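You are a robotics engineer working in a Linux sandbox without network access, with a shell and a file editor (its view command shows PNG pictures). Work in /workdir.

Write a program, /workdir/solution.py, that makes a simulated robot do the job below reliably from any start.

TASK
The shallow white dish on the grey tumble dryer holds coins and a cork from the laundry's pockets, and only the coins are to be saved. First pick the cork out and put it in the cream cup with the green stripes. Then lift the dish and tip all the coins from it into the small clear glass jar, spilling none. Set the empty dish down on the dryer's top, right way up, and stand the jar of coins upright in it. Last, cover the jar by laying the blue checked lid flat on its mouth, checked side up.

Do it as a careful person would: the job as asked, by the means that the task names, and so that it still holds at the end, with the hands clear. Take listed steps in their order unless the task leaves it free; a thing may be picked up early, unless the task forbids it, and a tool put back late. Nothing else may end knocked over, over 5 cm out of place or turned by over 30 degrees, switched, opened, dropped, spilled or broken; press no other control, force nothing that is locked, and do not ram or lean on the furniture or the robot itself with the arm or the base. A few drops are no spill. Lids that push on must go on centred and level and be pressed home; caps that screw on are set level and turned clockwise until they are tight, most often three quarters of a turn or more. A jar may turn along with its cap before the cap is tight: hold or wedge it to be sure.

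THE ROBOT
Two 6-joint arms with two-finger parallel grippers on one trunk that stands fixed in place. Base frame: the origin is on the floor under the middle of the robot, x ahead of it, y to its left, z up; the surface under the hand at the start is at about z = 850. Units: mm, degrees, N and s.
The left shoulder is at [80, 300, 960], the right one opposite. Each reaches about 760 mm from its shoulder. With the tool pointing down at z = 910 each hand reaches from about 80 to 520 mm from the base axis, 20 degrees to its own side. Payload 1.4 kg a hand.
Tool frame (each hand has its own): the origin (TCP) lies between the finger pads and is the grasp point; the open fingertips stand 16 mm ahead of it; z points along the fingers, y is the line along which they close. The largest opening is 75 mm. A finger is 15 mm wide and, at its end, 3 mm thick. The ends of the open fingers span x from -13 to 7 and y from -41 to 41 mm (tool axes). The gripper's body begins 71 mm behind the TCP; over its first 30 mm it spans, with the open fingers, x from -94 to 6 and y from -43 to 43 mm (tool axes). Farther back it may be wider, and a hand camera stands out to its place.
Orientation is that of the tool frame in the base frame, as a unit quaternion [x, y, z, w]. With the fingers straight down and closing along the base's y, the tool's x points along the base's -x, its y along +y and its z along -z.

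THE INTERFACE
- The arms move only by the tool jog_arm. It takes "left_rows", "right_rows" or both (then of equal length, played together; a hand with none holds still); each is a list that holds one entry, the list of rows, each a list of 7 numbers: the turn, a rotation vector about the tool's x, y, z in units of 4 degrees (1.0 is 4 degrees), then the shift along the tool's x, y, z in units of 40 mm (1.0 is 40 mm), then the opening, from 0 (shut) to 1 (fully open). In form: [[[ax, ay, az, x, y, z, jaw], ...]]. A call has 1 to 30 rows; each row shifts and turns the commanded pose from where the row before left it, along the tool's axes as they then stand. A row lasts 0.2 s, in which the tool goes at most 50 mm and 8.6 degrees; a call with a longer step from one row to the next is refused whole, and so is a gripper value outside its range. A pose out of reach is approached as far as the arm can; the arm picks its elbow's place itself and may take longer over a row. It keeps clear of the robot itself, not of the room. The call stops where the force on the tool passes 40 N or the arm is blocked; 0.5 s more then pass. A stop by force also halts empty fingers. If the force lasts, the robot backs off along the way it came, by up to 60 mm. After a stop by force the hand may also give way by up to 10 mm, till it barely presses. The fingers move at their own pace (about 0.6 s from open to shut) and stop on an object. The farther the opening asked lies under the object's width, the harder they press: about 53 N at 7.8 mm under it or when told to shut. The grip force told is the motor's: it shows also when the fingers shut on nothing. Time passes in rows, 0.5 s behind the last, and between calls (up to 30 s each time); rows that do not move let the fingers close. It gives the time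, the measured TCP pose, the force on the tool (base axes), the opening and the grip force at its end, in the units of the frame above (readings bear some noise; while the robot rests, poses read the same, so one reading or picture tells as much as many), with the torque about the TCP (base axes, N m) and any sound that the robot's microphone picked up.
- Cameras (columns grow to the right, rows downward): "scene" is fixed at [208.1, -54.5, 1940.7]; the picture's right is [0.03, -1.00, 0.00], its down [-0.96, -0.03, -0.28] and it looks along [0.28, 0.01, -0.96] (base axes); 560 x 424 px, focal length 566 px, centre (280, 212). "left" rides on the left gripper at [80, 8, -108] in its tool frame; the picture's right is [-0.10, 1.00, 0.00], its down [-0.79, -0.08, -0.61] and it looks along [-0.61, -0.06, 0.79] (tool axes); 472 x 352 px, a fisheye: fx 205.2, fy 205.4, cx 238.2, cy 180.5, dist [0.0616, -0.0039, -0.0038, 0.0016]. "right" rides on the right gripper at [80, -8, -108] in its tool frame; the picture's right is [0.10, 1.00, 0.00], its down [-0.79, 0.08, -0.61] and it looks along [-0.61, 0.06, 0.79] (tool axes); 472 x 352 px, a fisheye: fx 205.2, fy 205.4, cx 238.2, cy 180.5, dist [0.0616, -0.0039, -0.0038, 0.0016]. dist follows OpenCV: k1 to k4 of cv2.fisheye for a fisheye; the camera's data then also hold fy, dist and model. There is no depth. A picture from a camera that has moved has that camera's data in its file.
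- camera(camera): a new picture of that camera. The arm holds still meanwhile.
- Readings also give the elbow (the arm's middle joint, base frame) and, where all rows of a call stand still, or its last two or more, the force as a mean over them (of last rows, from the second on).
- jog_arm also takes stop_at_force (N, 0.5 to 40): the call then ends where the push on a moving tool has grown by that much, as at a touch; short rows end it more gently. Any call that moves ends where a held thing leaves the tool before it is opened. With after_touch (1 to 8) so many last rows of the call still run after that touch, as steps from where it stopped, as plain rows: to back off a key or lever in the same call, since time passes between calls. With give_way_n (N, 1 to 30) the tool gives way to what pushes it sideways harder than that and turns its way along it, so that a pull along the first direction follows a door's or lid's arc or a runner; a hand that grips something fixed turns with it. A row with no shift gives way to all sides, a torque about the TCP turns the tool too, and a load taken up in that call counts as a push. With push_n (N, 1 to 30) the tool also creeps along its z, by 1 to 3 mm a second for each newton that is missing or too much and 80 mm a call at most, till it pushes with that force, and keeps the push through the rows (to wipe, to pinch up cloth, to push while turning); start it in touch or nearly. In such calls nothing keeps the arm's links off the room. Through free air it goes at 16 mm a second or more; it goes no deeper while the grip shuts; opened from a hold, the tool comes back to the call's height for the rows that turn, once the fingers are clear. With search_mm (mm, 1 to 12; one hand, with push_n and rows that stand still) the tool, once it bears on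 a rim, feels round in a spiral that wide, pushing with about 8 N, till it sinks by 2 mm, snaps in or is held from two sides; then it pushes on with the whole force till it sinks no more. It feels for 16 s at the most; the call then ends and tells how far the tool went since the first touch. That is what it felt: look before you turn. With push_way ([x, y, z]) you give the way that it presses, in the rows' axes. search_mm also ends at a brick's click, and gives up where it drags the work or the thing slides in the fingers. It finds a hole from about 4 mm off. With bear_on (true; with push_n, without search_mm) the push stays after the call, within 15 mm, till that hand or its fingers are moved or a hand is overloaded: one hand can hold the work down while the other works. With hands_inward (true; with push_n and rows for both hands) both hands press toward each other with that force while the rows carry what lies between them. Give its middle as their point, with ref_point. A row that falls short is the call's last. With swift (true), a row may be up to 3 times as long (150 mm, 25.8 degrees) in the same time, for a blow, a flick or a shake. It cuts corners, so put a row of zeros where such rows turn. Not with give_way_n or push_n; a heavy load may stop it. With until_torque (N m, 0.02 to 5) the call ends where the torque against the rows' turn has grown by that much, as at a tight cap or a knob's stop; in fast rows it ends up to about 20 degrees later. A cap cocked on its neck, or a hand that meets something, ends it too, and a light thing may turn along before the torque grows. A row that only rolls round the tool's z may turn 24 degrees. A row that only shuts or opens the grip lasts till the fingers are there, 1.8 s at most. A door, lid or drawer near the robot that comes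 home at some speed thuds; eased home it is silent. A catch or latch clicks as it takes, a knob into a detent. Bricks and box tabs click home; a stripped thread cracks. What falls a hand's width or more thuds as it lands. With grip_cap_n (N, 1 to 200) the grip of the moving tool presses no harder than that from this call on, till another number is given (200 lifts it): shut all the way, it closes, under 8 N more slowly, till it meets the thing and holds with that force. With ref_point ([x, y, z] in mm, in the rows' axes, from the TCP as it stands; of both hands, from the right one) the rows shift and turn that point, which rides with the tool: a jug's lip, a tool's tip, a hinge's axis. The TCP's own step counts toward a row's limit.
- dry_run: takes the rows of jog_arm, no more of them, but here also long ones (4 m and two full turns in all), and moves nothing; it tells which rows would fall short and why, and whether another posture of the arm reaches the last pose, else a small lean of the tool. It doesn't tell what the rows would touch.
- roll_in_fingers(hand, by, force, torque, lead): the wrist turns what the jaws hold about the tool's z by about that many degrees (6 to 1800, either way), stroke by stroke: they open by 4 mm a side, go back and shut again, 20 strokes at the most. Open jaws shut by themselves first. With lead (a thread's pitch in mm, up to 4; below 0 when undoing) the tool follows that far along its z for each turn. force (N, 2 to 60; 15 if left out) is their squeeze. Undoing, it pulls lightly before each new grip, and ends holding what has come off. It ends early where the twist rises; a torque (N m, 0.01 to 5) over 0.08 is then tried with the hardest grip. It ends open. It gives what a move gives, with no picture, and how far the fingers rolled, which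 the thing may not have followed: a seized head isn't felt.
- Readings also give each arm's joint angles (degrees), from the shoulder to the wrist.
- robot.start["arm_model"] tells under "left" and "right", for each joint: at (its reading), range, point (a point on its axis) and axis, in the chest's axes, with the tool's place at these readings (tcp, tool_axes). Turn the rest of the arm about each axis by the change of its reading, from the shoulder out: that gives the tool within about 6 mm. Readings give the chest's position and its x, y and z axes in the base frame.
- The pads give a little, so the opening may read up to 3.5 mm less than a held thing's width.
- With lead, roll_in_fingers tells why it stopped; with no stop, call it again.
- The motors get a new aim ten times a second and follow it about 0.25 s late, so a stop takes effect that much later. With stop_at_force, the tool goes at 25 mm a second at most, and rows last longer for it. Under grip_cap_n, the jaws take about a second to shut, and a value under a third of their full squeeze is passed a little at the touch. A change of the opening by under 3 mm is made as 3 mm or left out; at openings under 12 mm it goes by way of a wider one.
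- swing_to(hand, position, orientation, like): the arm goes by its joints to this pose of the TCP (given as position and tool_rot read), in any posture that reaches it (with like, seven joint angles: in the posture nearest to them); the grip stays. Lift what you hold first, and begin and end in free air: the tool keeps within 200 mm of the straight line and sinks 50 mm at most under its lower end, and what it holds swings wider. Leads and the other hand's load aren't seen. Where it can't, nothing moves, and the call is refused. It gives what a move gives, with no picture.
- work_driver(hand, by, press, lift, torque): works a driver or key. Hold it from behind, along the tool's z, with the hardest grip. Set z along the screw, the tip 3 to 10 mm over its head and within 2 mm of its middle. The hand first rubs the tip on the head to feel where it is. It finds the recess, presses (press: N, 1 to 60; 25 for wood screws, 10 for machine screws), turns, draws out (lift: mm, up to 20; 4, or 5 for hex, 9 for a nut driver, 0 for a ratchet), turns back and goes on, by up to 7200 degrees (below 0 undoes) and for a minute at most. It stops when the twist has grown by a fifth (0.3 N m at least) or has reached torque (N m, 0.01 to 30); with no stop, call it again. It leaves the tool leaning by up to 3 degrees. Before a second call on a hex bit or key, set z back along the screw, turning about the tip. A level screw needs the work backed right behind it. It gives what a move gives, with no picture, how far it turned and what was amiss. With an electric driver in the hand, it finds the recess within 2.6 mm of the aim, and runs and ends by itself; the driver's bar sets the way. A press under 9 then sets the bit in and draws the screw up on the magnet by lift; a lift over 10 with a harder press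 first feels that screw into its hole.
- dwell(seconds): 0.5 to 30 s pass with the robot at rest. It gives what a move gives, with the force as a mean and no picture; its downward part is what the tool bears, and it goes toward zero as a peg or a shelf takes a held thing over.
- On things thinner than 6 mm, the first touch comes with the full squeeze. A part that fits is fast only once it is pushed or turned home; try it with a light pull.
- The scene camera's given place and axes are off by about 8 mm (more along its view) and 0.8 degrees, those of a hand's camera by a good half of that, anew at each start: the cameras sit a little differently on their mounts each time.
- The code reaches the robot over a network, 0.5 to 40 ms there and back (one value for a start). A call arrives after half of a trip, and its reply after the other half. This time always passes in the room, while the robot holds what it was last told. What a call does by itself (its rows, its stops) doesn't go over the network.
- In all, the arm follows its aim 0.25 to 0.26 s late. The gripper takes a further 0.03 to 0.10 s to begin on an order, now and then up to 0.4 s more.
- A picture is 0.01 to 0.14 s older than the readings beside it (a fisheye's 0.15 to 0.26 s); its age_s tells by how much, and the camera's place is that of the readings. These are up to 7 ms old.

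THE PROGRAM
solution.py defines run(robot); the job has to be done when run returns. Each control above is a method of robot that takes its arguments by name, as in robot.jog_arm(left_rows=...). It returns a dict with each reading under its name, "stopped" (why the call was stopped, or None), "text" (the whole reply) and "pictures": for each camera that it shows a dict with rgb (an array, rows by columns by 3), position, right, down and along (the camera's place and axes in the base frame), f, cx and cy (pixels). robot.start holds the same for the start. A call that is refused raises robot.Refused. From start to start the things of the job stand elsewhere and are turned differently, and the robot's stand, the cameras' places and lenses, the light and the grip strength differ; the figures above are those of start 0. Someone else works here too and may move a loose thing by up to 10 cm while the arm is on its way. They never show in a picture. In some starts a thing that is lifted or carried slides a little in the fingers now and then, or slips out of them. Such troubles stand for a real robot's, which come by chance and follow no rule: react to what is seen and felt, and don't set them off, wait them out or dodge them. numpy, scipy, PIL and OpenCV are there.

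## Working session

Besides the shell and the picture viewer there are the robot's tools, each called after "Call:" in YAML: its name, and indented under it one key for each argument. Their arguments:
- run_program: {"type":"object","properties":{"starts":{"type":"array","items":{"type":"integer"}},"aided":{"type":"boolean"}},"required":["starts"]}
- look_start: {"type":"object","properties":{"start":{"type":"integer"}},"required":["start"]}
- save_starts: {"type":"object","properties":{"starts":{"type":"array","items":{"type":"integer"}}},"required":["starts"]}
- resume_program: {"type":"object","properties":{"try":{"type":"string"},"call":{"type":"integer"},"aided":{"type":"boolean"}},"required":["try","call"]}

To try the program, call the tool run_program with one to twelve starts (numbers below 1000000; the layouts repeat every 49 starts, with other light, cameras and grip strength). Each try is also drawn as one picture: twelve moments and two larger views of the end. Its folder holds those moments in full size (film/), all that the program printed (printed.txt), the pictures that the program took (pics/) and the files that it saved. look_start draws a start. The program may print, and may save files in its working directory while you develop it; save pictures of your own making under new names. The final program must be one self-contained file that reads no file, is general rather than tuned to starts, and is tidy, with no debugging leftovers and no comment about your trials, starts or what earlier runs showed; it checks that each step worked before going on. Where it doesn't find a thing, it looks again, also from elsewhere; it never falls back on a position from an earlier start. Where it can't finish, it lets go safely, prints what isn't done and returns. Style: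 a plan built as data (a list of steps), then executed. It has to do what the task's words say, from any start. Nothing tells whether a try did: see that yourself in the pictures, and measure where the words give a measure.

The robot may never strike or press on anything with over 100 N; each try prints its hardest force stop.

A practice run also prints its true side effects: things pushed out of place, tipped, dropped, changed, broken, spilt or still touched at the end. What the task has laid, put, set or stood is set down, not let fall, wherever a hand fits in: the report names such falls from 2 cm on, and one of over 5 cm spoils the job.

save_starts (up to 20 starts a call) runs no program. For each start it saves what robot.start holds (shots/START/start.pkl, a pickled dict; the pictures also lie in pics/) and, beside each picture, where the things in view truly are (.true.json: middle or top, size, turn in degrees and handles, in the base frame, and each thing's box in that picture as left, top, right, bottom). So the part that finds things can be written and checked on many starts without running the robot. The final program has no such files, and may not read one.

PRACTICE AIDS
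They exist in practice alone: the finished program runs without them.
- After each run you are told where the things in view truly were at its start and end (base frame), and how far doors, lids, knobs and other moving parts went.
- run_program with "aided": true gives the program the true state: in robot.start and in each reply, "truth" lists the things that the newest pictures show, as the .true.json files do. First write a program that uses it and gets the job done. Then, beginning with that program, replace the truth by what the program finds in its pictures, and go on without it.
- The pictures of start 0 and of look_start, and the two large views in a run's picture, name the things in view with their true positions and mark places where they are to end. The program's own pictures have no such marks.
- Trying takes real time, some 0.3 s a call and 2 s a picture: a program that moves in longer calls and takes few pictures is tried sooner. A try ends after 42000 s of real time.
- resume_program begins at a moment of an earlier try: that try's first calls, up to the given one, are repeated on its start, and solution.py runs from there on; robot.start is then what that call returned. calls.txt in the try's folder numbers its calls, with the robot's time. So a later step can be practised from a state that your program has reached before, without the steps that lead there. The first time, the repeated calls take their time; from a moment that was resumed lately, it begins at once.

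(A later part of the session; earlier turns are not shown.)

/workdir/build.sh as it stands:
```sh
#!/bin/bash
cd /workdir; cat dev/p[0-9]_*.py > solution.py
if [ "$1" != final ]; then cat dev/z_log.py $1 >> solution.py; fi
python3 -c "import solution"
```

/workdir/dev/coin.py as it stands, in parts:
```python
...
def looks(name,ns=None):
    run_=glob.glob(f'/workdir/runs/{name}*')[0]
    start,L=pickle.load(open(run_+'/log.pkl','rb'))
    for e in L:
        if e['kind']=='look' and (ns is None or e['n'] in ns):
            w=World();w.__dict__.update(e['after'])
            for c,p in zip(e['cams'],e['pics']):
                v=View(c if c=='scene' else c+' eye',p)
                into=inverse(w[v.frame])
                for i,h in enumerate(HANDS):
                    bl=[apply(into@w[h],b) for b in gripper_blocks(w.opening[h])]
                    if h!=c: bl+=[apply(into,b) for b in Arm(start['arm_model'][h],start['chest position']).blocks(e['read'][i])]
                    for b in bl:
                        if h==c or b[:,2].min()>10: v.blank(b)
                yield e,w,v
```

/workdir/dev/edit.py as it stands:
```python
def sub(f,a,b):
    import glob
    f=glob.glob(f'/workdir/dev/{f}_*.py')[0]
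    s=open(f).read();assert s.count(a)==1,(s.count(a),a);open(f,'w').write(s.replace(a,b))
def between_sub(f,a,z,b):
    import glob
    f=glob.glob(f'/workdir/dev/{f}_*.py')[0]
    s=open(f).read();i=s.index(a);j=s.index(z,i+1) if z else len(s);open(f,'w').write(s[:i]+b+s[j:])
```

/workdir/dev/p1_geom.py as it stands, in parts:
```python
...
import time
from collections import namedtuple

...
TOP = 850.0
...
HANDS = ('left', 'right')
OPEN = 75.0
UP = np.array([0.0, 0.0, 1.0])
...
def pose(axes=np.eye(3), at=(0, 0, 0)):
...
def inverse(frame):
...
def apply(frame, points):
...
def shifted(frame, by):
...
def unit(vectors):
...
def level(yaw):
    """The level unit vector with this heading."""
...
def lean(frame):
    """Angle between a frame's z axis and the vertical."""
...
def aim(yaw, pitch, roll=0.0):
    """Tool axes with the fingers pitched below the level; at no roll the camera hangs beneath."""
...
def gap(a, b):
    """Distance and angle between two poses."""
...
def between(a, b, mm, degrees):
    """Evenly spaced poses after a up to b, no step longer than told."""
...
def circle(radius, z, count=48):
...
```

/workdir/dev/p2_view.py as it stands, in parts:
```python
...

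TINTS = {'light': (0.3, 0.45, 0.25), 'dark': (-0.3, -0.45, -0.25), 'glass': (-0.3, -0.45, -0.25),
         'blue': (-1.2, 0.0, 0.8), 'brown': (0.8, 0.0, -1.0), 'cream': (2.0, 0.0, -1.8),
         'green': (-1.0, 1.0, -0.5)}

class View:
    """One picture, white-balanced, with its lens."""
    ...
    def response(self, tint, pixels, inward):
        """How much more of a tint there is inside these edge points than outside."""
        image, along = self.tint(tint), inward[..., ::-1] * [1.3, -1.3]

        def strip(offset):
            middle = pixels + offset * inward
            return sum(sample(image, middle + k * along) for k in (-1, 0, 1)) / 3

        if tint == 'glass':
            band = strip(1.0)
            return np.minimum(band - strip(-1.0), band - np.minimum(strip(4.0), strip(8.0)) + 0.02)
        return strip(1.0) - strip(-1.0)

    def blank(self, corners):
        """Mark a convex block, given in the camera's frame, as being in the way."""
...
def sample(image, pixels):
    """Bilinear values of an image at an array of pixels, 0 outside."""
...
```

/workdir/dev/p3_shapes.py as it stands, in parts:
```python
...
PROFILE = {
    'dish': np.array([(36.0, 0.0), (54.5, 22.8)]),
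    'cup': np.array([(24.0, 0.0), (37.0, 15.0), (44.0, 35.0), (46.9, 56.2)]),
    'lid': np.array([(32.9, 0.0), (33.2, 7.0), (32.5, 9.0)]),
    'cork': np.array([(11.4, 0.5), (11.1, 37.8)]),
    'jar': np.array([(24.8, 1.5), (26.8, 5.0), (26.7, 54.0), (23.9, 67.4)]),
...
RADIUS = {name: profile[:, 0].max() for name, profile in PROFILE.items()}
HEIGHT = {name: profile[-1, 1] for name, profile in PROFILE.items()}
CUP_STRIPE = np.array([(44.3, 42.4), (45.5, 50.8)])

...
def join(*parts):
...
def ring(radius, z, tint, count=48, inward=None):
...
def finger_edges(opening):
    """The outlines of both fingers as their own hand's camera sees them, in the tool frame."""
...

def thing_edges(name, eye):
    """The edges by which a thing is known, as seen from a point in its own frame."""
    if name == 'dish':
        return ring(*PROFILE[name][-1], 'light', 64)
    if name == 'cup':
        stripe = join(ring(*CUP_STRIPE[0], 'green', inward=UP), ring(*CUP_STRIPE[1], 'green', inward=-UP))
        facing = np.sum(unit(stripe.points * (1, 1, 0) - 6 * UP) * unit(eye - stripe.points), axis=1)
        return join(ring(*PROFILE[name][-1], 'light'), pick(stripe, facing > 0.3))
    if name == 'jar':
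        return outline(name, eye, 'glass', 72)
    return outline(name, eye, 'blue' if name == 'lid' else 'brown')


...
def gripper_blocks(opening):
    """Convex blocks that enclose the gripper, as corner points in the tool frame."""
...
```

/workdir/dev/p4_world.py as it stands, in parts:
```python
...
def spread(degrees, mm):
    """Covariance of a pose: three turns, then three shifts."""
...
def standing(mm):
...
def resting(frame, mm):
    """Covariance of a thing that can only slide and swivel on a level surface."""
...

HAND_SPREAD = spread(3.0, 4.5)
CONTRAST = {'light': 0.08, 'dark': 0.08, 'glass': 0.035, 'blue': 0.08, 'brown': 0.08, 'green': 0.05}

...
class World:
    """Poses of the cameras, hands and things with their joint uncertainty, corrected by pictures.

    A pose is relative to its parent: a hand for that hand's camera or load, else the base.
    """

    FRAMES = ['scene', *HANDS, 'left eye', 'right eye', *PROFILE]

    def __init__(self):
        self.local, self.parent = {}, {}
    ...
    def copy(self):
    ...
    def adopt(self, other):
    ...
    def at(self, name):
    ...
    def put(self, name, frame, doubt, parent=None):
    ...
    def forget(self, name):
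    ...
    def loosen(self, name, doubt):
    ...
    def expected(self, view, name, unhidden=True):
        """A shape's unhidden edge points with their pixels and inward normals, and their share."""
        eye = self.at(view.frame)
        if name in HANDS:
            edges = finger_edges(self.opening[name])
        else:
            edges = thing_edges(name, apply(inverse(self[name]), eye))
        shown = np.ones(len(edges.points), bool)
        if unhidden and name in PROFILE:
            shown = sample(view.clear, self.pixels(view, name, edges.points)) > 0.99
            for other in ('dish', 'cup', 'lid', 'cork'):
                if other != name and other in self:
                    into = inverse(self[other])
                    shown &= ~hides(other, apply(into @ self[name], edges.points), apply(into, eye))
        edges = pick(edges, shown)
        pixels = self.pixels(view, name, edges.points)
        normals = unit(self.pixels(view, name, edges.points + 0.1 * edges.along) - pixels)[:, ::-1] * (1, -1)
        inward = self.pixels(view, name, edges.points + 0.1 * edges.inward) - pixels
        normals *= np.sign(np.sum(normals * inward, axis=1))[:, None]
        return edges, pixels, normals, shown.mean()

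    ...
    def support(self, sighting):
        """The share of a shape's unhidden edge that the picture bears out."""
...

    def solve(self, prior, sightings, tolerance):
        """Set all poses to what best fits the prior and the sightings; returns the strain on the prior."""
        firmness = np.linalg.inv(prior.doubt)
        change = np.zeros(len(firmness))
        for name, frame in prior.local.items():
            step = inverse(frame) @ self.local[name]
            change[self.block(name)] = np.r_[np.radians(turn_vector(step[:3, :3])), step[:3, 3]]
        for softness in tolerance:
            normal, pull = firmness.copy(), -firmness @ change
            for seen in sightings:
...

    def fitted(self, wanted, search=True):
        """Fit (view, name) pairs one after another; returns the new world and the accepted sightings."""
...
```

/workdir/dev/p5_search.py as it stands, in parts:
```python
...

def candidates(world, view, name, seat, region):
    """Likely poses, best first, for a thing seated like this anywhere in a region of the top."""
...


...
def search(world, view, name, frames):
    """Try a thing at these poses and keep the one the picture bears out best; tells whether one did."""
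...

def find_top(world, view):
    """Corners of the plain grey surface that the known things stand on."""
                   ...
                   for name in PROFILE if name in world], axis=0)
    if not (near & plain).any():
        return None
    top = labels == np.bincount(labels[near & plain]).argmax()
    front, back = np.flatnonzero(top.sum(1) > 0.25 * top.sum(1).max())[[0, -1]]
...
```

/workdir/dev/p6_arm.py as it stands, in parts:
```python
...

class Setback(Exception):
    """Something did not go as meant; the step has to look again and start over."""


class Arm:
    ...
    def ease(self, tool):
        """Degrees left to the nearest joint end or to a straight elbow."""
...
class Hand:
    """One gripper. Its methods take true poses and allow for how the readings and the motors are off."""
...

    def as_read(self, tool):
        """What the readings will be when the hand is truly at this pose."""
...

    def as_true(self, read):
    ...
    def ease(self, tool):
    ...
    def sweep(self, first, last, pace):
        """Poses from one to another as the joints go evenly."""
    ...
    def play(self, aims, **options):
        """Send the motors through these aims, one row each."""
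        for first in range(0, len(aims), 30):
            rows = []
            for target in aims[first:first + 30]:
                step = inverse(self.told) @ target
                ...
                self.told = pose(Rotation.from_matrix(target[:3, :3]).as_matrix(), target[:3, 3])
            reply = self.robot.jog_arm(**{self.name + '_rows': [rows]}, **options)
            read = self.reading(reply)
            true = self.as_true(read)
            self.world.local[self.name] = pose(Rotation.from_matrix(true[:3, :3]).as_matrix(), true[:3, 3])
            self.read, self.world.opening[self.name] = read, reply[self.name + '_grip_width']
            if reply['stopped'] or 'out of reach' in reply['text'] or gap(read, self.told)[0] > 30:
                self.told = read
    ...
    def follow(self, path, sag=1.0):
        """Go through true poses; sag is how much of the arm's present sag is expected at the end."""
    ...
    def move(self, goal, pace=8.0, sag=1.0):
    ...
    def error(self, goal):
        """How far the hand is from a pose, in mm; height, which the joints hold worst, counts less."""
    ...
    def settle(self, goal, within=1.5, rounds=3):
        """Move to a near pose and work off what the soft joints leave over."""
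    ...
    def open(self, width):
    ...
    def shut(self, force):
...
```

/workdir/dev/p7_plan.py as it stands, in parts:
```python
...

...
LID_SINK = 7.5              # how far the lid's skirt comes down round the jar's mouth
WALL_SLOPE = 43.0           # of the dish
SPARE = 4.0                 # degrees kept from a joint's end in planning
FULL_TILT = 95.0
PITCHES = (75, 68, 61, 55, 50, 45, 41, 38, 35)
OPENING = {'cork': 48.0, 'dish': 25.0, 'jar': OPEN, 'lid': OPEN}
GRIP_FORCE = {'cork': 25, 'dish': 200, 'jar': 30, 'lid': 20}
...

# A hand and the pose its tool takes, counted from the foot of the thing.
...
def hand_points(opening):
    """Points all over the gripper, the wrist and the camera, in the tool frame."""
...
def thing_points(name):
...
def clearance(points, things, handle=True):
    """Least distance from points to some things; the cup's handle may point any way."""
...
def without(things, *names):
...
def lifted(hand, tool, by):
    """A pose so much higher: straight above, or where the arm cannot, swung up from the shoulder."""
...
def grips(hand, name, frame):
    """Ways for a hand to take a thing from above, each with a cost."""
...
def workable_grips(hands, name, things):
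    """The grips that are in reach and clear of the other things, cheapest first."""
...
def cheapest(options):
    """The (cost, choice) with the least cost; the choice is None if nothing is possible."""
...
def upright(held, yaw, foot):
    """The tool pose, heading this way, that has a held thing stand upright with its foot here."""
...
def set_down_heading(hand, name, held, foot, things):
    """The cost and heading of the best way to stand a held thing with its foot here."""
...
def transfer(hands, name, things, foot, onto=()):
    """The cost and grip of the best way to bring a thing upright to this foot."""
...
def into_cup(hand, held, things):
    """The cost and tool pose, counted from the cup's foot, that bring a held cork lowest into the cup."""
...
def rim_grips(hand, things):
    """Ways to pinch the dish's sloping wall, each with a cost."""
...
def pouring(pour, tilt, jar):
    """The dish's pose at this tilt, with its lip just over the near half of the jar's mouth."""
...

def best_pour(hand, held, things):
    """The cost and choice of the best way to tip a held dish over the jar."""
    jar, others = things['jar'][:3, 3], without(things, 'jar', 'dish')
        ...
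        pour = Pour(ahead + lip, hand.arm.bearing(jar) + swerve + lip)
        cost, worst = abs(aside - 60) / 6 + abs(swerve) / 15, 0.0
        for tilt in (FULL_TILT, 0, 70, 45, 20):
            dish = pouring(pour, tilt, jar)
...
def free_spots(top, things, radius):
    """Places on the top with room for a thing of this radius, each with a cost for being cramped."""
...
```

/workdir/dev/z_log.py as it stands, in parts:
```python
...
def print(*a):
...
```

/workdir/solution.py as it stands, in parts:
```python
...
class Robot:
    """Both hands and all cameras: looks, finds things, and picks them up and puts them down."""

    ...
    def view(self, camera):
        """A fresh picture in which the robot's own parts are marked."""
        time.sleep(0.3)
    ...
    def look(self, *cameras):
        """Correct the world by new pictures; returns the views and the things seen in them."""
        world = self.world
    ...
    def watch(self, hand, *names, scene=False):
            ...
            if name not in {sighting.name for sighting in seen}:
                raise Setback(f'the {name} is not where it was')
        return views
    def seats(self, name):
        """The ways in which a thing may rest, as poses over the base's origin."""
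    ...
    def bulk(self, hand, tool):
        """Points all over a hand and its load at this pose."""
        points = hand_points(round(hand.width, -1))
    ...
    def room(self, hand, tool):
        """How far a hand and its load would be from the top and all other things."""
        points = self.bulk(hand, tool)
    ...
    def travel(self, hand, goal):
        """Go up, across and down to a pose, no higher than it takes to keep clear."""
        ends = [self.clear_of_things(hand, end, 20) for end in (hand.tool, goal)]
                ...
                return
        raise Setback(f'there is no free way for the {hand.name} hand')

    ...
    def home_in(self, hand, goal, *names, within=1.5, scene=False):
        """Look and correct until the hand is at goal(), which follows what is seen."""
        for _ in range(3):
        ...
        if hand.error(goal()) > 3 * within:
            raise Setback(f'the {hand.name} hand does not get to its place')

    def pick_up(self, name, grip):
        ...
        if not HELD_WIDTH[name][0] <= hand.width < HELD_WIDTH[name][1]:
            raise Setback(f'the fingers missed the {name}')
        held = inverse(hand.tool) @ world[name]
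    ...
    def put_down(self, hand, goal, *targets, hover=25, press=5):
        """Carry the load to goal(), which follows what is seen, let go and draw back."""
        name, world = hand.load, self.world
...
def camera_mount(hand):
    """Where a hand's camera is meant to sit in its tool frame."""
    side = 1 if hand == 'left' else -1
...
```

View /tmp/m.png

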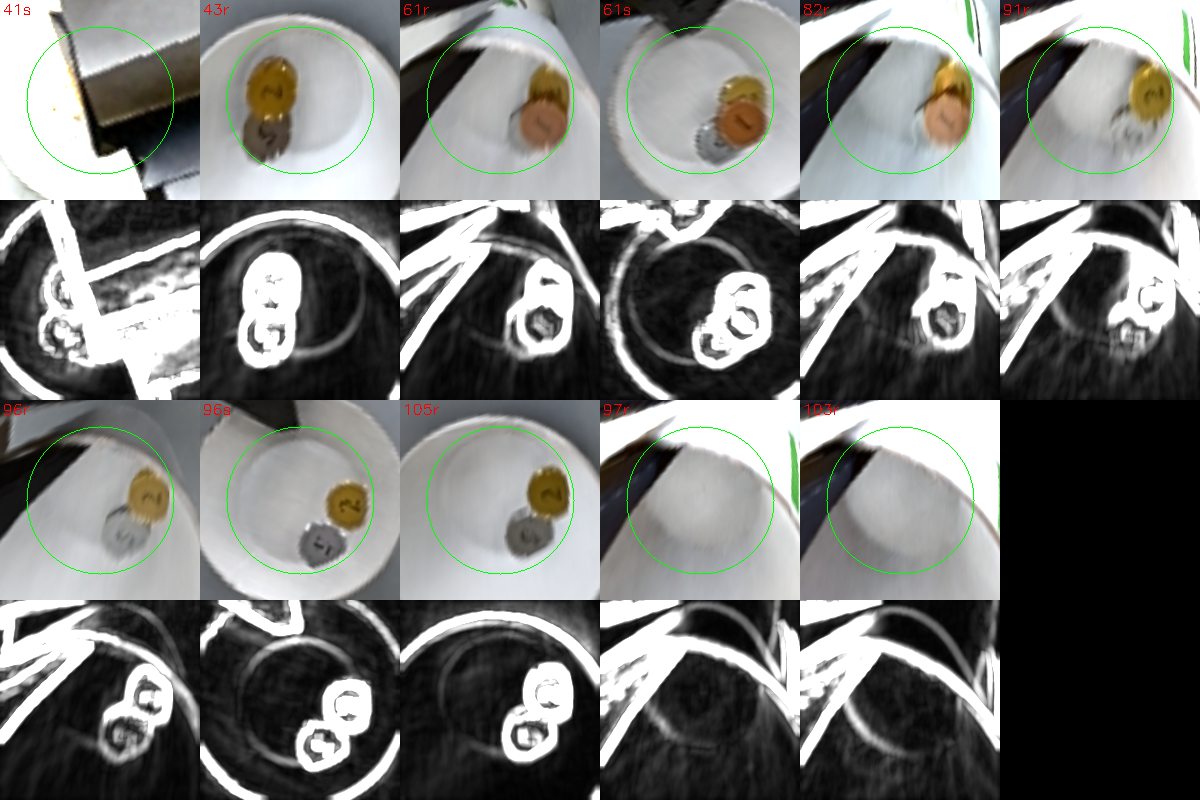

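```bash
cd /workdir && python3 - <<'E'
exec(open('dev/edit.py').read())
# ---- pictures / shapes
sub('p2',"""TINTS = {'light': (0.3, 0.45, 0.25), 'dark': (-0.3, -0.45, -0.25), 'glass': (-0.3, -0.45, -0.25),
         'blue': (-1.2, 0.0, 0.8), 'brown': (0.8, 0.0, -1.0), 'cream': (2.0, 0.0, -1.8),
         'green': (-1.0, 1.0, -0.5)}""","""TINTS = {'light': (0.3, 0.45, 0.25), 'either': (0.3, 0.45, 0.25),
         'dark': (-0.3, -0.45, -0.25), 'glass': (-0.3, -0.45, -0.25),
         'blue': (-1.2, 0.0, 0.8), 'brown': (0.8, 0.0, -1.0), 'green': (-1.0, 1.0, -0.5)}""")
sub('p2',"        return strip(1.0) - strip(-1.0)\n","        step = strip(1.0) - strip(-1.0)\n        return np.abs(step) if tint == 'either' else step\n")
sub('p3',"def thing_edges(name, eye):","def thing_edges(name, eye, tipped):")
sub('p3',"return ring(*PROFILE[name][-1], 'light', 64)","return ring(*PROFILE[name][-1], 'either' if tipped else 'light', 64)")
sub('p4',"CONTRAST = {'light': 0.08, 'dark': 0.08, 'glass': 0.035, 'blue': 0.08, 'brown': 0.08, 'green': 0.05}","CONTRAST = {**dict.fromkeys(TINTS, 0.08), 'glass': 0.035, 'green': 0.05}")
sub('p4',"""        eye = self.at(view.frame)
        if name in HANDS:
            edges = finger_edges(self.opening[name])
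        else:
            edges = thing_edges(name, apply(inverse(self[name]), eye))
""","""        eye = self.at(view.frame)
        own_eye = apply(inverse(self[name]), eye)
        if name in HANDS:
            edges = finger_edges(self.opening[name])
        else:
            edges = thing_edges(name, own_eye, lean(self[name]) > 20)
""")
sub('p4',"""> 0.99
            for other""","""> 0.99
            shown &= name != 'dish' or unit(own_eye - HEIGHT[name] * UP)[2] > 0.25
            for other""")
# ---- coins
sub('p5','''def find_top(''','''def find_coins(world, view):
    """The middles of the coins in the dish's frame; None if too little of its floor shows."""
    grid = np.dstack([*np.mgrid[-38:39, -38:39], np.full((77, 77), FLOOR + 2)])
    radius = np.linalg.norm(grid[..., :2], axis=2)
    sight = apply(inverse(world['dish']), world.at(view.frame)) - grid
    at_rim = grid + sight * (HEIGHT['dish'] - FLOOR - 2) / np.maximum(sight[..., 2:], 1)
    pixels = world.pixels(view, 'dish', grid)
    shown = (sample(view.clear, pixels) > 0.99) & (np.linalg.norm(at_rim[..., :2], axis=2) < RADIUS['dish'] - 4)
    shown = ndimage.binary_erosion(shown, iterations=3, border_value=1) & (radius < 37)
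    if shown.sum() < 0.5 * (radius < 37).sum():
        return None
    colour = cv2.GaussianBlur(np.log(sample(view.rgb, pixels) + 0.05), (0, 0), 0.6)
    detail = ndimage.morphological_gradient(colour, (4, 4, 1)).max(2)
    metal = shown & ((detail > max(0.1, 3.5 * np.percentile(detail[shown], 35)))
                     | (colour[..., 0] - colour[..., 2] > 0.35))
    disc, coins = np.float32(radius[26:-26, 26:-26] <= COIN_RADIUS), []
    area = np.maximum(cv2.filter2D(np.float32(shown), -1, disc), 0.7 * disc.sum())
    while True:
        cover = cv2.filter2D(np.float32(metal), -1, disc) / area * (radius < 26)
        if cover.max() < 0.45:
            return coins
        patches = ndimage.label(cover > cover.max() - 0.02)[0]
        coins.append(grid[patches == patches.flat[cover.argmax()]].mean(0))
        metal &= np.linalg.norm(grid - coins[-1], axis=2) > COIN_RADIUS + 2
        metal &= np.linalg.norm(grid - grid.reshape(-1, 3)[cover.argmax()], axis=2) > COIN_RADIUS


def warm_share(world, view, name, radius, height):
    """The share of a level disc in a vessel that shows the colour of cork, brass or copper."""
    pixels = world.pixels(view, name, np.vstack([circle(each, height, 2 * each) for each in range(2, radius, 3)]))
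    red, _, blue = sample(view.rgb, pixels).T
    return float(np.mean((red > 0.3) & (blue < 0.55 * red) & (sample(view.clear, pixels) > 0.5)))


def find_top(''')
sub('p5','''    if not (near & plain).any():
        return None
''','''    if not (near & plain).any():
        return np.array([grid[near].min(0), grid[near].max(0)])
''')
sub('p3',"CUP_STRIPE = ","FLOOR = 8.0                 # of the dish and the cup, above their feet\nCOIN_RADIUS = 12.0\nCUP_STRIPE = ")
between_sub('p7',"FLOOR = 8.0","WALL_SLOPE","")
sub('p7',"FULL_TILT = 95.0","FULL_TILT = 106.0            # coins topple off the dish's floor only past the vertical")
sub('p7','''def best_pour(hand, held, things):
    """The cost and choice of the best way to tip a held dish over the jar."""''','''def best_pour(hand, held, things, coins):
    """The cost and choice of the best way to tip a held dish over the jar, toward the coins if it can."""''')
sub('p7',"""        cost, worst = abs(aside - 60) / 6 + abs(swerve) / 15, 0.0
""","""        slide = np.linalg.norm(coins - 24 * level(pour.lip))
        cost, worst = abs(aside - 60) / 6 + abs(swerve) / 15 + slide / 2, 0.0
""")
sub('p6',"""            if reply['stopped'] or 'out""","""            if self.load and not self.jaw and not self.grips(self.load):
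                self.told = read
                raise Setback(f'the {self.load} slipped out of the fingers')
            if reply['stopped'] or 'out""")
sub('p6',"""    def as_read(""","""    def grips(self, name):
        return HELD_WIDTH[name][0] < self.width < HELD_WIDTH[name][1]

    def as_read(""")
sub('p7',"HELD_WIDTH = {'cork': (15, 27), 'dish': (4, 15), 'jar': (44, 58), 'lid': (54, 69)}\n","")
sub('p6',"\n\nclass Setback","\nHELD_WIDTH = {'cork': (13, 27), 'dish': (4, 16), 'jar': (42, 58), 'lid': (52, 69)}\n\n\nclass Setback".lstrip('\n'))
sub('p6',"""            reply = self.robot.jog_arm(**{self.name + '_rows': [rows]}, **options)
""","""            try:
                reply = self.robot.jog_arm(**{self.name + '_rows': [rows]}, **options)
            except self.robot.Refused as refusal:
                self.told = before
                raise Setback(str(refusal)) from refusal
""")
sub('p6',"            rows = []\n","            rows, before = [], self.told\n")
open('dev/p7_plan.py','a').write('''

def plan_cork(hands, things):
    """The cost and grip of the best way to bring the cork straight into the cup."""
    best = np.inf, None
    for hand in hands:
        for cost, grip in workable_grips([hand], 'cork', things)[:8]:
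            if cost < best[0]:
                held = inverse(grip.tool) @ pose(things['cork'][:3, :3])
                best = cheapest([best, (cost + into_cup(hand, held, things)[0], grip)])
    return best


def plan_pour(hands, things, coins):
    """The cost and grip of the best way to lift the dish and tip it over the jar."""
    return cheapest((cost + best_pour(hand, inverse(grip.tool), things, coins)[0], grip)
                    for hand in hands for cost, grip in rim_grips(hand, things))


def plan_halt(hands, top, name, things, onward):
    """The cost, grip and spot for first standing a thing where a hand can better take it on."""
    spots = sorted(free_spots(top, without(things, name), RADIUS[name]),
                   key=lambda item: item[0] + np.linalg.norm(item[1][:2] - (450, 0)) / 15)
    best = np.inf, None
    for tried, (cost, spot) in enumerate(spots[:60:3]):
        if best[1] and tried > 3:
            break
        effort, grip = transfer(hands, name, things, spot)
        if cost + effort < best[0]:
            best = cheapest([best, (cost + effort + onward({**things, name: pose(at=spot)})[0], (grip, spot))])
    return best
''')
E
cat > dev/p8_job.py <<'E'


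# ---------------------------------------------------------------- looking and moving about

def camera_pose(picture):
    axes = np.array([picture['right'], picture['down'], picture['along']]).T
    return pose(Rotation.from_matrix(axes).as_matrix(), picture['position'])


def camera_mount(hand):
    """Where a hand's camera is meant to sit in its tool frame."""
    side = 1 if hand == 'left' else -1
    return camera_pose({'right': (-0.0975 * side, 0.9952, 0), 'down': (-0.7873, -0.077 * side, -0.6117),
                        'along': (-0.6087, -0.0597 * side, 0.7911), 'position': (80, 8 * side, -108.4)})


class Robot:
    """Both hands and all cameras: looks, finds things, and picks them up and puts them down."""

    def __init__(self, robot):
        self.robot, self.world = robot, World()
        self.hands = [Hand(name, robot, self.world) for name in HANDS]
        self.top = None
        self.wanted = ['cup', 'dish', 'lid', 'jar', 'cork']
        self.missing, self.alarms = set(self.wanted), Counter()
        self.world.put('scene', camera_pose(robot.start['pictures']['scene']), spread(0.6, (6, 6, 12)))
        for hand in self.hands:
            self.world.put(hand.name + ' eye', camera_mount(hand.name), spread(0.35, (3, 3.5, 5)), hand.name)

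    @property
    def things(self):
        """The poses of all known things that no hand holds."""
        return {name: self.world[name] for name in PROFILE if name in self.world and not self.world.parent[name]}

    def holder(self, name):
        return next((hand for hand in self.hands if hand.load == name), None)

    def view(self, camera):
        """A fresh picture in which the robot's own parts are marked."""
        time.sleep(0.3)
        view = View(camera if camera == 'scene' else camera + ' eye',
                    self.robot.camera(camera=camera)['pictures'][camera])
        into = inverse(self.world[view.frame])
        for hand in self.hands:
            blocks = [apply(into @ hand.tool, block) for block in gripper_blocks(hand.width)]
            if hand.name != camera:
                blocks += [apply(into, block) for block in hand.arm.blocks(hand.read)]
            for block in blocks:
                if hand.name == camera or block[:, 2].min() > 10:
                    view.blank(block)
        return view

    def grow_doubts(self):
        """Allow for all that may have changed since the last look."""
        for hand in self.hands:
            distance, angle = gap(hand.last_seen, hand.read)
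            hand.last_seen = hand.read
            if distance + angle > 0.3:
                self.world.loosen(hand.name, spread(min(1.5, 0.3 + distance / 250 + angle / 70),
                                                    min(4.0, 0.8 + distance / 50 + angle / 30)))
                if hand.load:
                    self.world.loosen(hand.load, sliding(self.world.local[hand.load]))
        for name, frame in self.things.items():
            touched = any(clearance(self.bulk(hand, hand.tool), {name: frame}, False) < 8 for hand in self.hands)
            self.world.loosen(name, standing(3 if touched else 0.4) if lean(frame) < 5 else resting(frame, 3))

    def look(self, *cameras):
        """Correct the world by new pictures; returns the views and the things seen in them."""
        world = self.world
        self.grow_doubts()
        views = [self.view(camera) for camera in cameras]
        fit, seen = world.matched(views)
        for hand, view in itertools.product(self.hands, views):
            if hand.load and view.frame == hand.name + ' eye' and fit.borne_out(seen, hand.load, view) < 0.6:
                slid = world.copy()
                slid.loosen(hand.load, 9 * sliding(world.local[hand.load]))
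                slid, seen_slid = slid.matched(views)
                if slid.borne_out(seen_slid, hand.load, view) > 0.7:
                    fit, seen = slid, seen_slid
        world.adopt(fit)
        return views, seen

    def watch(self, hand, *names, scene=False):
        """Look, and stop if one of these things is gone, unless that has twice proved a false alarm."""
        views, seen = self.look(hand.name, *['scene'] * scene)
        for name in names:
            if not self.world.borne_out(seen, name) and self.alarms[name] < 2:
                self.alarms[name] += 1
                self.missing.add(name)
                raise Setback(f'the {name} is not where it was')
        return views

    def find(self, view, name):
        """Search a whole picture for a thing; tells whether it was found."""
        if self.top is None and name == 'jar' and self.things:
            self.top = find_top(self.world, view)
        region = np.array([(250, -600), (950, 600)]) if self.top is None else self.top + [(-30, -100), (150, 100)]
        best = np.inf, None
        for seat in seats(name):
            trial = self.world.copy()
            trial.forget(name)
            merit = search(trial, view, name, candidates(trial, view, name, seat, region))
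            if merit and 1 - merit < best[0] - 0.05:
                best = 1 - merit, trial
            if best[0] < 0.25:
                break
        if best[1]:
            if name in self.world and gap(self.world[name], best[1][name])[0] > 8:
                self.alarms[name] = 0
            self.world.adopt(best[1])
        return bool(best[1])

    def take_stock(self, camera):
        """Check on all things in one picture, and search it for those that are not where they were."""
        (view,), seen = self.look(camera)
        for name in self.wanted:
            if self.holder(name) or self.world.borne_out(seen, name):
                self.missing.discard(name)
            elif name in self.missing or (camera == 'scene' and self.world.expected(view, name)[3] > 0.6):
                self.missing.add(name)
                if self.find(view, name):
                    self.missing.discard(name)
        return view

    def viewpoints(self):
        """Cameras to look through in turn; the arms move between them to open up new views."""
        yield 'scene'
        yield from (hand.name for hand in self.hands if not self.parked(hand))
        self.clear_hands()
        yield 'scene'
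        for (inward, out), hand in itertools.product(((35, 330), (5, 380), (30, 480)), self.hands):
            self.travel(hand, self.aloft(hand, inward, out))
            yield hand.name
            self.park(hand)

    def survey(self, *needed):
        for camera in self.viewpoints():
            self.take_stock(camera)
            lost = [name for name in needed if name in self.missing]
            if not lost:
                return
        raise Setback(f'the {lost[0]} was not found')

    def bulk(self, hand, tool):
        """Points all over a hand and its load at this pose."""
        points = hand_points(round(hand.width, -1))
        if hand.load:
            points = np.vstack([points, apply(self.world.local[hand.load], thing_points(hand.load))])
        return apply(tool, points)

    def room(self, hand, tool):
        """How far a hand and its load would be from the top and all other things."""
        points = self.bulk(hand, tool)
        return min(clearance(points, self.things), points[:, 2].min() - TOP)

    def clear_of_things(self, hand, tool):
        """The lowest pose above this one from which the hand can travel."""
        poses = [lifted(hand, tool, by) for by in range(0, 130, 10)]
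        return next((each for each in poses if self.room(hand, each) >= 20), poses[-1])

    def confirm_free(self, hand, tool, *besides):
        """Stop if, by what is known now, a pose is out of reach or another thing is in its way."""
        if hand.ease(tool) < 1 or clearance(self.bulk(hand, tool), without(self.things, *besides), False) < 0:
            raise Setback(f'the place chosen for the {hand.name} hand does not do any more')

    def travel(self, hand, goal):
        """Go up, across and down to a pose, no higher than it takes to keep clear."""
        ends = [self.clear_of_things(hand, end) for end in (hand.tool, goal)]
        for height in min(end[2, 3] for end in ends) + np.arange(0, 260, 20):
            first, last = (lifted(hand, end, max(0, height - end[2, 3])) for end in ends)
            across = hand.sweep(first, last, 18 if hand.load else 30)
            if min(self.room(hand, tool) for tool in across) > 16:
                path = between(hand.tool, first, 12, 4) + across + between(last, goal, 12, 4)
                return hand.follow(path, sag=hand.load in ('dish', 'jar'))
        raise Setback(f'there is no free way for the {hand.name} hand')

    @staticmethod
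    def aloft(hand, inward, out):
        """A pose high over the top, with the arm swung so far inward and stretched so far out."""
        yaw = -inward * np.sign(hand.arm.base[1])
        return hand.as_true(pose(aim(yaw, 65), hand.arm.base + out * level(yaw) + (TOP + 150) * UP))

    def parked(self, hand):
        return gap(hand.tool, self.aloft(hand, -40, 330))[0] < 30

    def park(self, hand):
        if not self.parked(hand):
            self.travel(hand, self.aloft(hand, -40, 330))

    def clear_hands(self):
        for hand in self.hands:
            if hand.load:
                self.set_aside(hand)
            self.park(hand)

    def home_in(self, hand, goal, *names, within=1.5, scene=False):
        """Look and correct until the hand is at goal(), which follows what is seen."""
        for _ in range(3):
            hand.settle(goal(), within)
            self.watch(hand, *names, scene=scene)
            if hand.error(goal()) < 2 * within:
                return hand.settle(goal(), within, 2)
        if hand.error(goal()) > 3 * within:
            raise Setback(f'the {hand.name} hand does not get to its place')

    def pick_up(self, name, grip):
        hand, world = grip.hand, self.world

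        def goal(up=0, back=0):
            return lifted(hand, shifted(grip.tool, world.at(name) - back * grip.tool[:3, 2]), up)

        self.park(next(other for other in self.hands if other is not hand))
        far, near = {'dish': ((30, 35), (0, 28)), 'jar': ((70, 0), (45, 0))}.get(name, ((60, 0), (22, 0)))
        hand.jaw = max(38, OPENING[name])
        self.travel(hand, goal(*far))
        self.watch(hand, name)
        self.take_stock('scene')
        self.confirm_free(hand, goal(), name)
        self.home_in(hand, lambda: goal(*near), name, within=2.0)
        if name == 'dish':
            hand.move(goal(0, 11), 5)
            hand.open(OPENING[name])
        self.home_in(hand, goal, *[name] * (name != 'jar'))
        hand.shut(GRIP_FORCE[name])
        if not hand.grips(name):
            self.missing.add(name)
            raise Setback(f'the fingers missed the {name}')
        world.put(name, inverse(hand.tool) @ world[name], spread(5, 3) if name == 'dish' else spread(2, 1.5), hand.name)
        hand.load = name
        hand.move(lifted(hand, hand.tool, 35 if name == 'dish' else 25), 5)
        self.look(hand.name)
        return hand

    def put_down(self, hand, goal, *targets, hover=25):
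        """Carry the load to goal(), which follows what is seen, let go and draw back."""
        name, world = hand.load, self.world
        self.travel(hand, self.clear_of_things(hand, lifted(hand, goal(), hover + 10)))
        self.watch(hand, *targets[:1], scene=True)
        self.take_stock('scene')
        self.confirm_free(hand, goal(), *targets)
        self.home_in(hand, lambda: lifted(hand, goal(), hover), *targets[:1], within=2.0)
        hand.move(lifted(hand, goal(), 7), 4)
        self.look(hand.name)
        for _ in range(3):
            if hand.tool[2, 3] > goal()[2, 3] + 2:
                hand.move(lifted(hand, goal(), -1), 3)
        foot = (*world.at(name)[:2], (goal() @ world.local[name])[2, 3])
        hand.open(hand.width + (12 if name in ('dish', 'cork') else OPEN))
        hand.load = None
        world.put(name, pose(at=foot), standing(3))
        if name == 'dish':
            hand.move(shifted(hand.tool, -30 * hand.tool[:3, 2]), 5, sag=0)
        hand.move(lifted(hand, hand.tool, 55), 8, sag=0)
        return self.look(hand.name)

    def stand(self, hand, foot, *targets):
        """Stand the load upright with its foot at foot(), which follows what is seen."""
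        name = hand.load
        yaw = set_down_heading(hand, name, self.world.local[name], foot(), without(self.things, *targets))[1]
        if yaw is None:
            self.set_aside(hand)
            raise Setback(f'the {name} has to be taken anew')
        self.put_down(hand, lambda: upright(self.world.local[name], yaw, foot()), *targets)

    def set_aside(self, hand, drawback=None):
        """Stand the load on a free spot of the top, near by unless drawback(spot) speaks against it."""
        name, things, best = hand.load, self.things, (np.inf, None)
        astray = [things[other][:3, 3] for other in self.missing if other in things]
        spots = [(cost + np.linalg.norm(spot - self.world.at(name)) / 40
                  + 50 * any(np.linalg.norm(spot - at) < 160 + RADIUS[name] for at in astray), spot)
                 for cost, spot in free_spots(self.top, things, RADIUS[name])]
        for cost, spot in sorted(spots, key=lambda item: item[0]):
            if cost < best[0]:
                effort, yaw = set_down_heading(hand, name, self.world.local[name], spot, things)
                if cost + effort < best[0]:
                    best = cheapest([best, (cost + effort + (drawback(spot) if drawback else 0), (spot, yaw))])
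        if best[1] is None:
            raise Setback(f'there is no free spot for the {name}')
        spot, yaw = best[1]
        self.put_down(hand, lambda: upright(self.world.local[name], yaw, spot))

    def recover(self):
        """After a setback: feel what the hands still hold, and bring them out into free air."""
        for hand in self.hands:
            if self.parked(hand):
                continue
            load, hand.load = hand.load, None
            hand.play([hand.told] * 5)
            if load and hand.grips(load):
                hand.load = load
            elif load:
                self.world.forget(load)
                self.missing.add(load)
            if not hand.load:
                hand.open(hand.width + 12)
                if self.room(hand, hand.tool) < 15:
                    hand.move(shifted(hand.tool, -28 * hand.tool[:3, 2]), 5, sag=0)
            hand.move(self.clear_of_things(hand, hand.tool if hand.load else lifted(hand, hand.tool, 50)), 6)
E
cat > dev/p9_steps.py <<'E'


# ---------------------------------------------------------------- the steps and their checks

def get_ready(bot):
    """Raise the hands, learn from the fingers how their cameras sit, and find all things."""
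    for hand in bot.hands:
        if not bot.parked(hand):
            hand.move(lifted(hand, hand.tool, max(0, TOP + 120 - hand.tool[2, 3])), 25)
            hand.move(bot.aloft(hand, 0, 330), 20)
            bot.world.adopt(bot.world.fitted([(bot.view(hand.name), hand.name)])[0])
            bot.park(hand)
    bot.survey(*bot.wanted)


def all_found(bot):
    return not bot.missing


def take(bot, name, plan, movable):
    """Pick a thing up by the grip that plan(things) gives; if none is good, first shift the movable thing."""
    if bot.holder(name):
        return bot.holder(name)
    cost, grip = plan(bot.things)
    if cost > 2 * HALT_COST:
        detour, halt = plan_halt(bot.hands, bot.top, movable, bot.things, plan)
        if detour + HALT_COST < cost:
            bot.stand(bot.pick_up(movable, halt[0]), lambda: halt[1])
            bot.survey(movable, name)
            grip = plan(bot.things)[1]
    if grip is None:
        raise Setback(f'no hand can bring the {name} to its place')
    return bot.pick_up(name, grip)


def move_cork(bot):
    world = bot.world
    bot.survey('cork', 'cup')
    hand = take(bot, 'cork', functools.partial(plan_cork, bot.hands), 'cork')

    def lowest():
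        tool = into_cup(hand, world.local['cork'], bot.things)[1]
        if tool is None:
            bot.set_aside(hand)
            raise Setback('the cork has to be taken anew')
        return lambda: shifted(tool, world.at('cup'))

    bot.travel(hand, bot.clear_of_things(hand, lowest()()))
    bot.watch(hand, 'cup')
    bot.put_down(hand, lowest(), 'cup', hover=30)


def cork_in_cup(bot):
    """The cork shows in the cup or, since the cup's wall may hide it, is nowhere else."""
    bot.world.forget('cork')
    bot.wanted.remove('cork')
    bot.clear_hands()
    view = bot.take_stock('scene')
    if bot.find(view, 'cork') and np.linalg.norm(bot.world.at('cork') - bot.world.at('cup')) > RADIUS['cup']:
        bot.wanted.append('cork')
        return False
    bot.world.forget('cork')
    return True


def coins_in(bot, views):
    return [coin for view in views for coin in find_coins(bot.world, view) or []]


def heap(coins):
    """The middle of the coins on the dish's floor."""
    return np.mean(coins, axis=0) * (1, 1, 0) if coins else np.zeros(3)


def tip_coins(bot):
    world = bot.world
    bot.survey('dish', 'jar')
    coins = world['dish'][:3, :3] @ heap(coins_in(bot, [bot.view('scene')]))
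    hand = take(bot, 'dish', lambda things: plan_pour(bot.hands, things, coins), 'jar')
    coins = heap(coins_in(bot, bot.look(hand.name, 'scene')[0]))
    pour = best_pour(hand, world.local['dish'], bot.things, coins)[1]
    if pour is None:
        bot.set_aside(hand)
        raise Setback('the dish has to be taken anew')
    lanes = [-COIN_RADIUS, COIN_RADIUS]

    def tipped(tilt, up=0.0, back=0.0):
        aside = np.clip(min(lanes) + max(lanes), -7, 7) * level(pour.heading + 90)
        mouth = world.at('jar') + up * UP - back * level(pour.heading) - aside
        return pouring(pour, tilt, mouth) @ inverse(world.local['dish'])

    def look_at_coins(*names):
        seen = coins_in(bot, bot.watch(hand, *names, scene=True))
        lanes.extend(coin @ level(pour.lip + 90) for coin in seen if coin @ level(pour.lip) > 5)
        return seen

    bot.travel(hand, tipped(0, 5, 45))
    bot.watch(hand, 'jar', scene=True)
    bot.take_stock('scene')
    for tilt in (20, 45, 70, FULL_TILT - 5):
        bot.confirm_free(hand, tipped(tilt), 'jar')
    try:
        hand.follow([tipped(tilt, 8, 38 - tilt) for tilt in np.linspace(0, 38, 30)])
        look_at_coins('jar')
        bot.home_in(hand, lambda: tipped(44), 'jar', within=2.0, scene=True)
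        for tilt in (52, 60, 68, 76, 83, 89, 93, 96, 99, 102, FULL_TILT, 110, 115, 120):
            if hand.ease(tipped(tilt)) < 0.5:
                break
            hand.move(tipped(tilt), 2)
            hand.settle(tipped(tilt), 2.5, 2)
            if not look_at_coins(*['jar'] * (tilt < 90)) and tilt >= FULL_TILT:
                break
    finally:
        reached = lean(world['dish'])
        hand.follow([tipped(tilt, min(15, reached - tilt), (reached - tilt) / 3)
                     for tilt in np.linspace(reached, 0, 24)])


def coins_in_jar(bot):
    """The dish shows empty, and the jar shows coins."""
    views = bot.look(bot.holder('dish').name, 'scene')[0]
    return not coins_in(bot, views)


def set_dish_down(bot):
    def drawback(spot):
        things = {**bot.things, 'dish': pose(at=spot)}
        return (min(100, transfer(bot.hands, 'jar', things, spot + FLOOR * UP)[0])
                + min(100, transfer(bot.hands, 'lid', without(things, 'jar'), spot + HEIGHT['jar'] * UP)[0]))

    bot.take_stock('scene')
    if bot.holder('dish'):
        bot.set_aside(bot.holder('dish'), drawback)


def dish_stands(bot):
    bot.survey('dish')
    return not bot.holder('dish')


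def stack(name, onto, height, bot):
    def foot():
        return bot.world.at(onto) + height * UP

    bot.survey(name, onto)
    hand = take(bot, name, lambda things: transfer(bot.hands, name, things, foot(), [onto]), name)
    bot.stand(hand, foot, onto)


def stacked(name, onto, height, within, bot):
    """With the hands out of the way, one thing shows level and centred on the other."""
    bot.clear_hands()
    bot.survey(name)
    offset = bot.world.at(name) - bot.world.at(onto)
    return np.linalg.norm(offset[:2]) < within and abs(offset[2] - height) < 10


# ---------------------------------------------------------------- the plan

Step = namedtuple('Step', 'words act check')
ATTEMPTS = 6
HALT_COST = 25.0
JAR_IN_DISH = 'jar', 'dish', FLOOR
LID_ON_JAR = 'lid', 'jar', HEIGHT['jar'] + 0.5

PLAN = [
    Step('find the dish, the cork, the cup, the jar and the lid', get_ready, all_found),
    Step('put the cork in the cup', move_cork, cork_in_cup),
    Step('tip the coins into the jar', tip_coins, coins_in_jar),
    Step('set the empty dish down', set_dish_down, dish_stands),
    Step('stand the jar in the dish',
         functools.partial(stack, *JAR_IN_DISH), functools.partial(stacked, *JAR_IN_DISH, 12)),
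    Step('lay the lid on the jar',
         functools.partial(stack, *LID_ON_JAR), functools.partial(stacked, *LID_ON_JAR, 7)),
]


def carry_out(bot, step):
    """Try a step until its check holds; tells whether it came to."""
    bot.alarms.clear()
    for attempt in range(ATTEMPTS):
        try:
            if attempt:
                bot.recover()
            step.act(bot)
            if step.check(bot):
                return True
            print(f'The check failed: {step.words}.')
        except Setback as setback:
            print(f'Setback: {setback}.')
    return False


def let_go(bot):
    for act in (bot.recover, bot.clear_hands):
        try:
            act()
        except Setback as setback:
            print(f'Setback while letting go: {setback}.')


def run(robot):
    bot = Robot(robot)
    for index, step in enumerate(PLAN):
        if not carry_out(bot, step):
            let_go(bot)
            print('Not done: ' + '; '.join(rest.words for rest in PLAN[index:]) + '.')
            return
    print('All steps are done.')
E
python3 - <<'E'
exec(open('/workdir/dev/edit.py').read())
sub('p1',"import namedtuple","import Counter, namedtuple")
sub('p4','''HAND_SPREAD =''','''def sliding(held):
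    """Covariance of a held thing that may have slid or swung between the pads."""
    about_pads = np.kron(np.eye(2), held[:3, :3].T)
    about_pads[3:, :3] = held[:3, :3].T @ np.cross(np.eye(3), held[:3, 3]).T
    return about_pads @ spread((1, 3, 1), (2, 0.3, 2)) @ about_pads.T


HAND_SPREAD =''')
sub('p4','''    def solve(''','''    def borne_out(self, sightings, name, view=None):
        """The best support for a thing among some sightings, or among those of one view."""
        return max((self.support(s) for s in sightings if s.name == name and view in (None, s.view)), default=0.0)

    def solve(''')
open('/workdir/dev/p4_world.py','a').write('''
    def matched(self, views):
        """Fit all things in view, in the order that bears most of them out."""
        wanted = [(view, name) for name in PROFILE if name in self for view in views
                  if self.expected(view, name)[3] > 0.25]
        best, outcome = 0.0, (self, [])
        for first in range(min(3, len(wanted))):
            fit, seen = self.fitted(wanted[first:] + wanted[:first])
            merit = sum(map(fit.support, seen)) - 0.05 * first
            if merit > best:
                best, outcome = merit, (fit, seen)
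            if len(seen) == len(wanted):
                break
        return outcome
''')
sub('p5','''def candidates(''','''def seats(name):
    """The ways in which a thing may rest, the usual one first, as poses over the base's origin."""
    heights = {'cork': (FLOOR, 0), 'jar': (0, FLOOR), 'lid': (0, FLOOR + HEIGHT['jar'])}.get(name, (0,))
    yield from (pose(at=(TOP + height) * UP) for height in heights)
    if name == 'cork':
        for yaw in range(0, 180, 20):
            yield pose(aim(yaw, 0), (TOP + RADIUS[name]) * UP)


def candidates(''')
E
./build.sh; cat dev/t_plan.py
```

```text
exec(open('/workdir/dev/base.py').read())
class Rb: pass
def pit(T): return int(round(np.degrees(np.arcsin(-T[2,2]))))
for s in range(30):
    r=Rb();r.start=pickle.load(open(f'shots/{s}/start.pkl','rb'));TT=json.load(open(f'shots/{s}/pics/000_scene.true.json'))['things']
    th={n:pose(at=c) for n,c in truth(TT).items()};W=World();H=[Hand(h,r,W) for h in HANDS];t=time.time()
    c=np.array([x for x in TT if 'top' in x][0]['top'][:2]);top=np.array([c-(275,290),c+(275,290)])
    best=(np.inf,None)
    for cost,g in workable_grips(H,'cork',th):
        if cost<best[0]:
            c2,tool=into_cup(g.hand,inverse(g.tool),th);best=cheapest([best,(cost+c2,(g,tool))])
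    o=f'{s} cork '
    if best[1]:
        g,tool=best[1];pts=apply(tool@inverse(g.tool),thing_points('cork'))
        o+=f'{g.hand.name[0]} {best[0]:.0f} p{pit(g.tool)}>{pit(tool)} fall {pts[:,2].min()-7.5:.0f} off {np.linalg.norm(pts.mean(0)[:2]):.0f}'
    else:o+='NONE'
    th=without(th,'cork');o+=f' ({time.time()-t:.1f})'
    best=(np.inf,None)
    for h in H:
        for cost,g in rim_grips(h,th):
            if cost<best[0]:
                c2,p=best_pour(h,inverse(g.tool),th);best=cheapest([best,(cost+c2,(g,p,cost))])
    if best[1]:
        g,p,c1=best[1];o+=f' | pour {g.hand.name[0]} {c1:.0f}/{best[0]:.0f} lip {p.lip-heading(g.tool[:3,2]):.0f} ({p.lip:.0f}) head {p.heading:.0f}'
    else: o+=' | pour NONE'
    o+=f' | jar {[(g.hand.name[0],round(c),pit(g.tool)) for c,g in workable_grips(H,"jar",without(th,"dish"))[:1]]} lid {[(g.hand.name[0],round(c),pit(g.tool)) for c,g in workable_grips(H,"lid",without(th,"dish","jar"))[:1]]}'
    print(o,round(time.time()-t,1))
```

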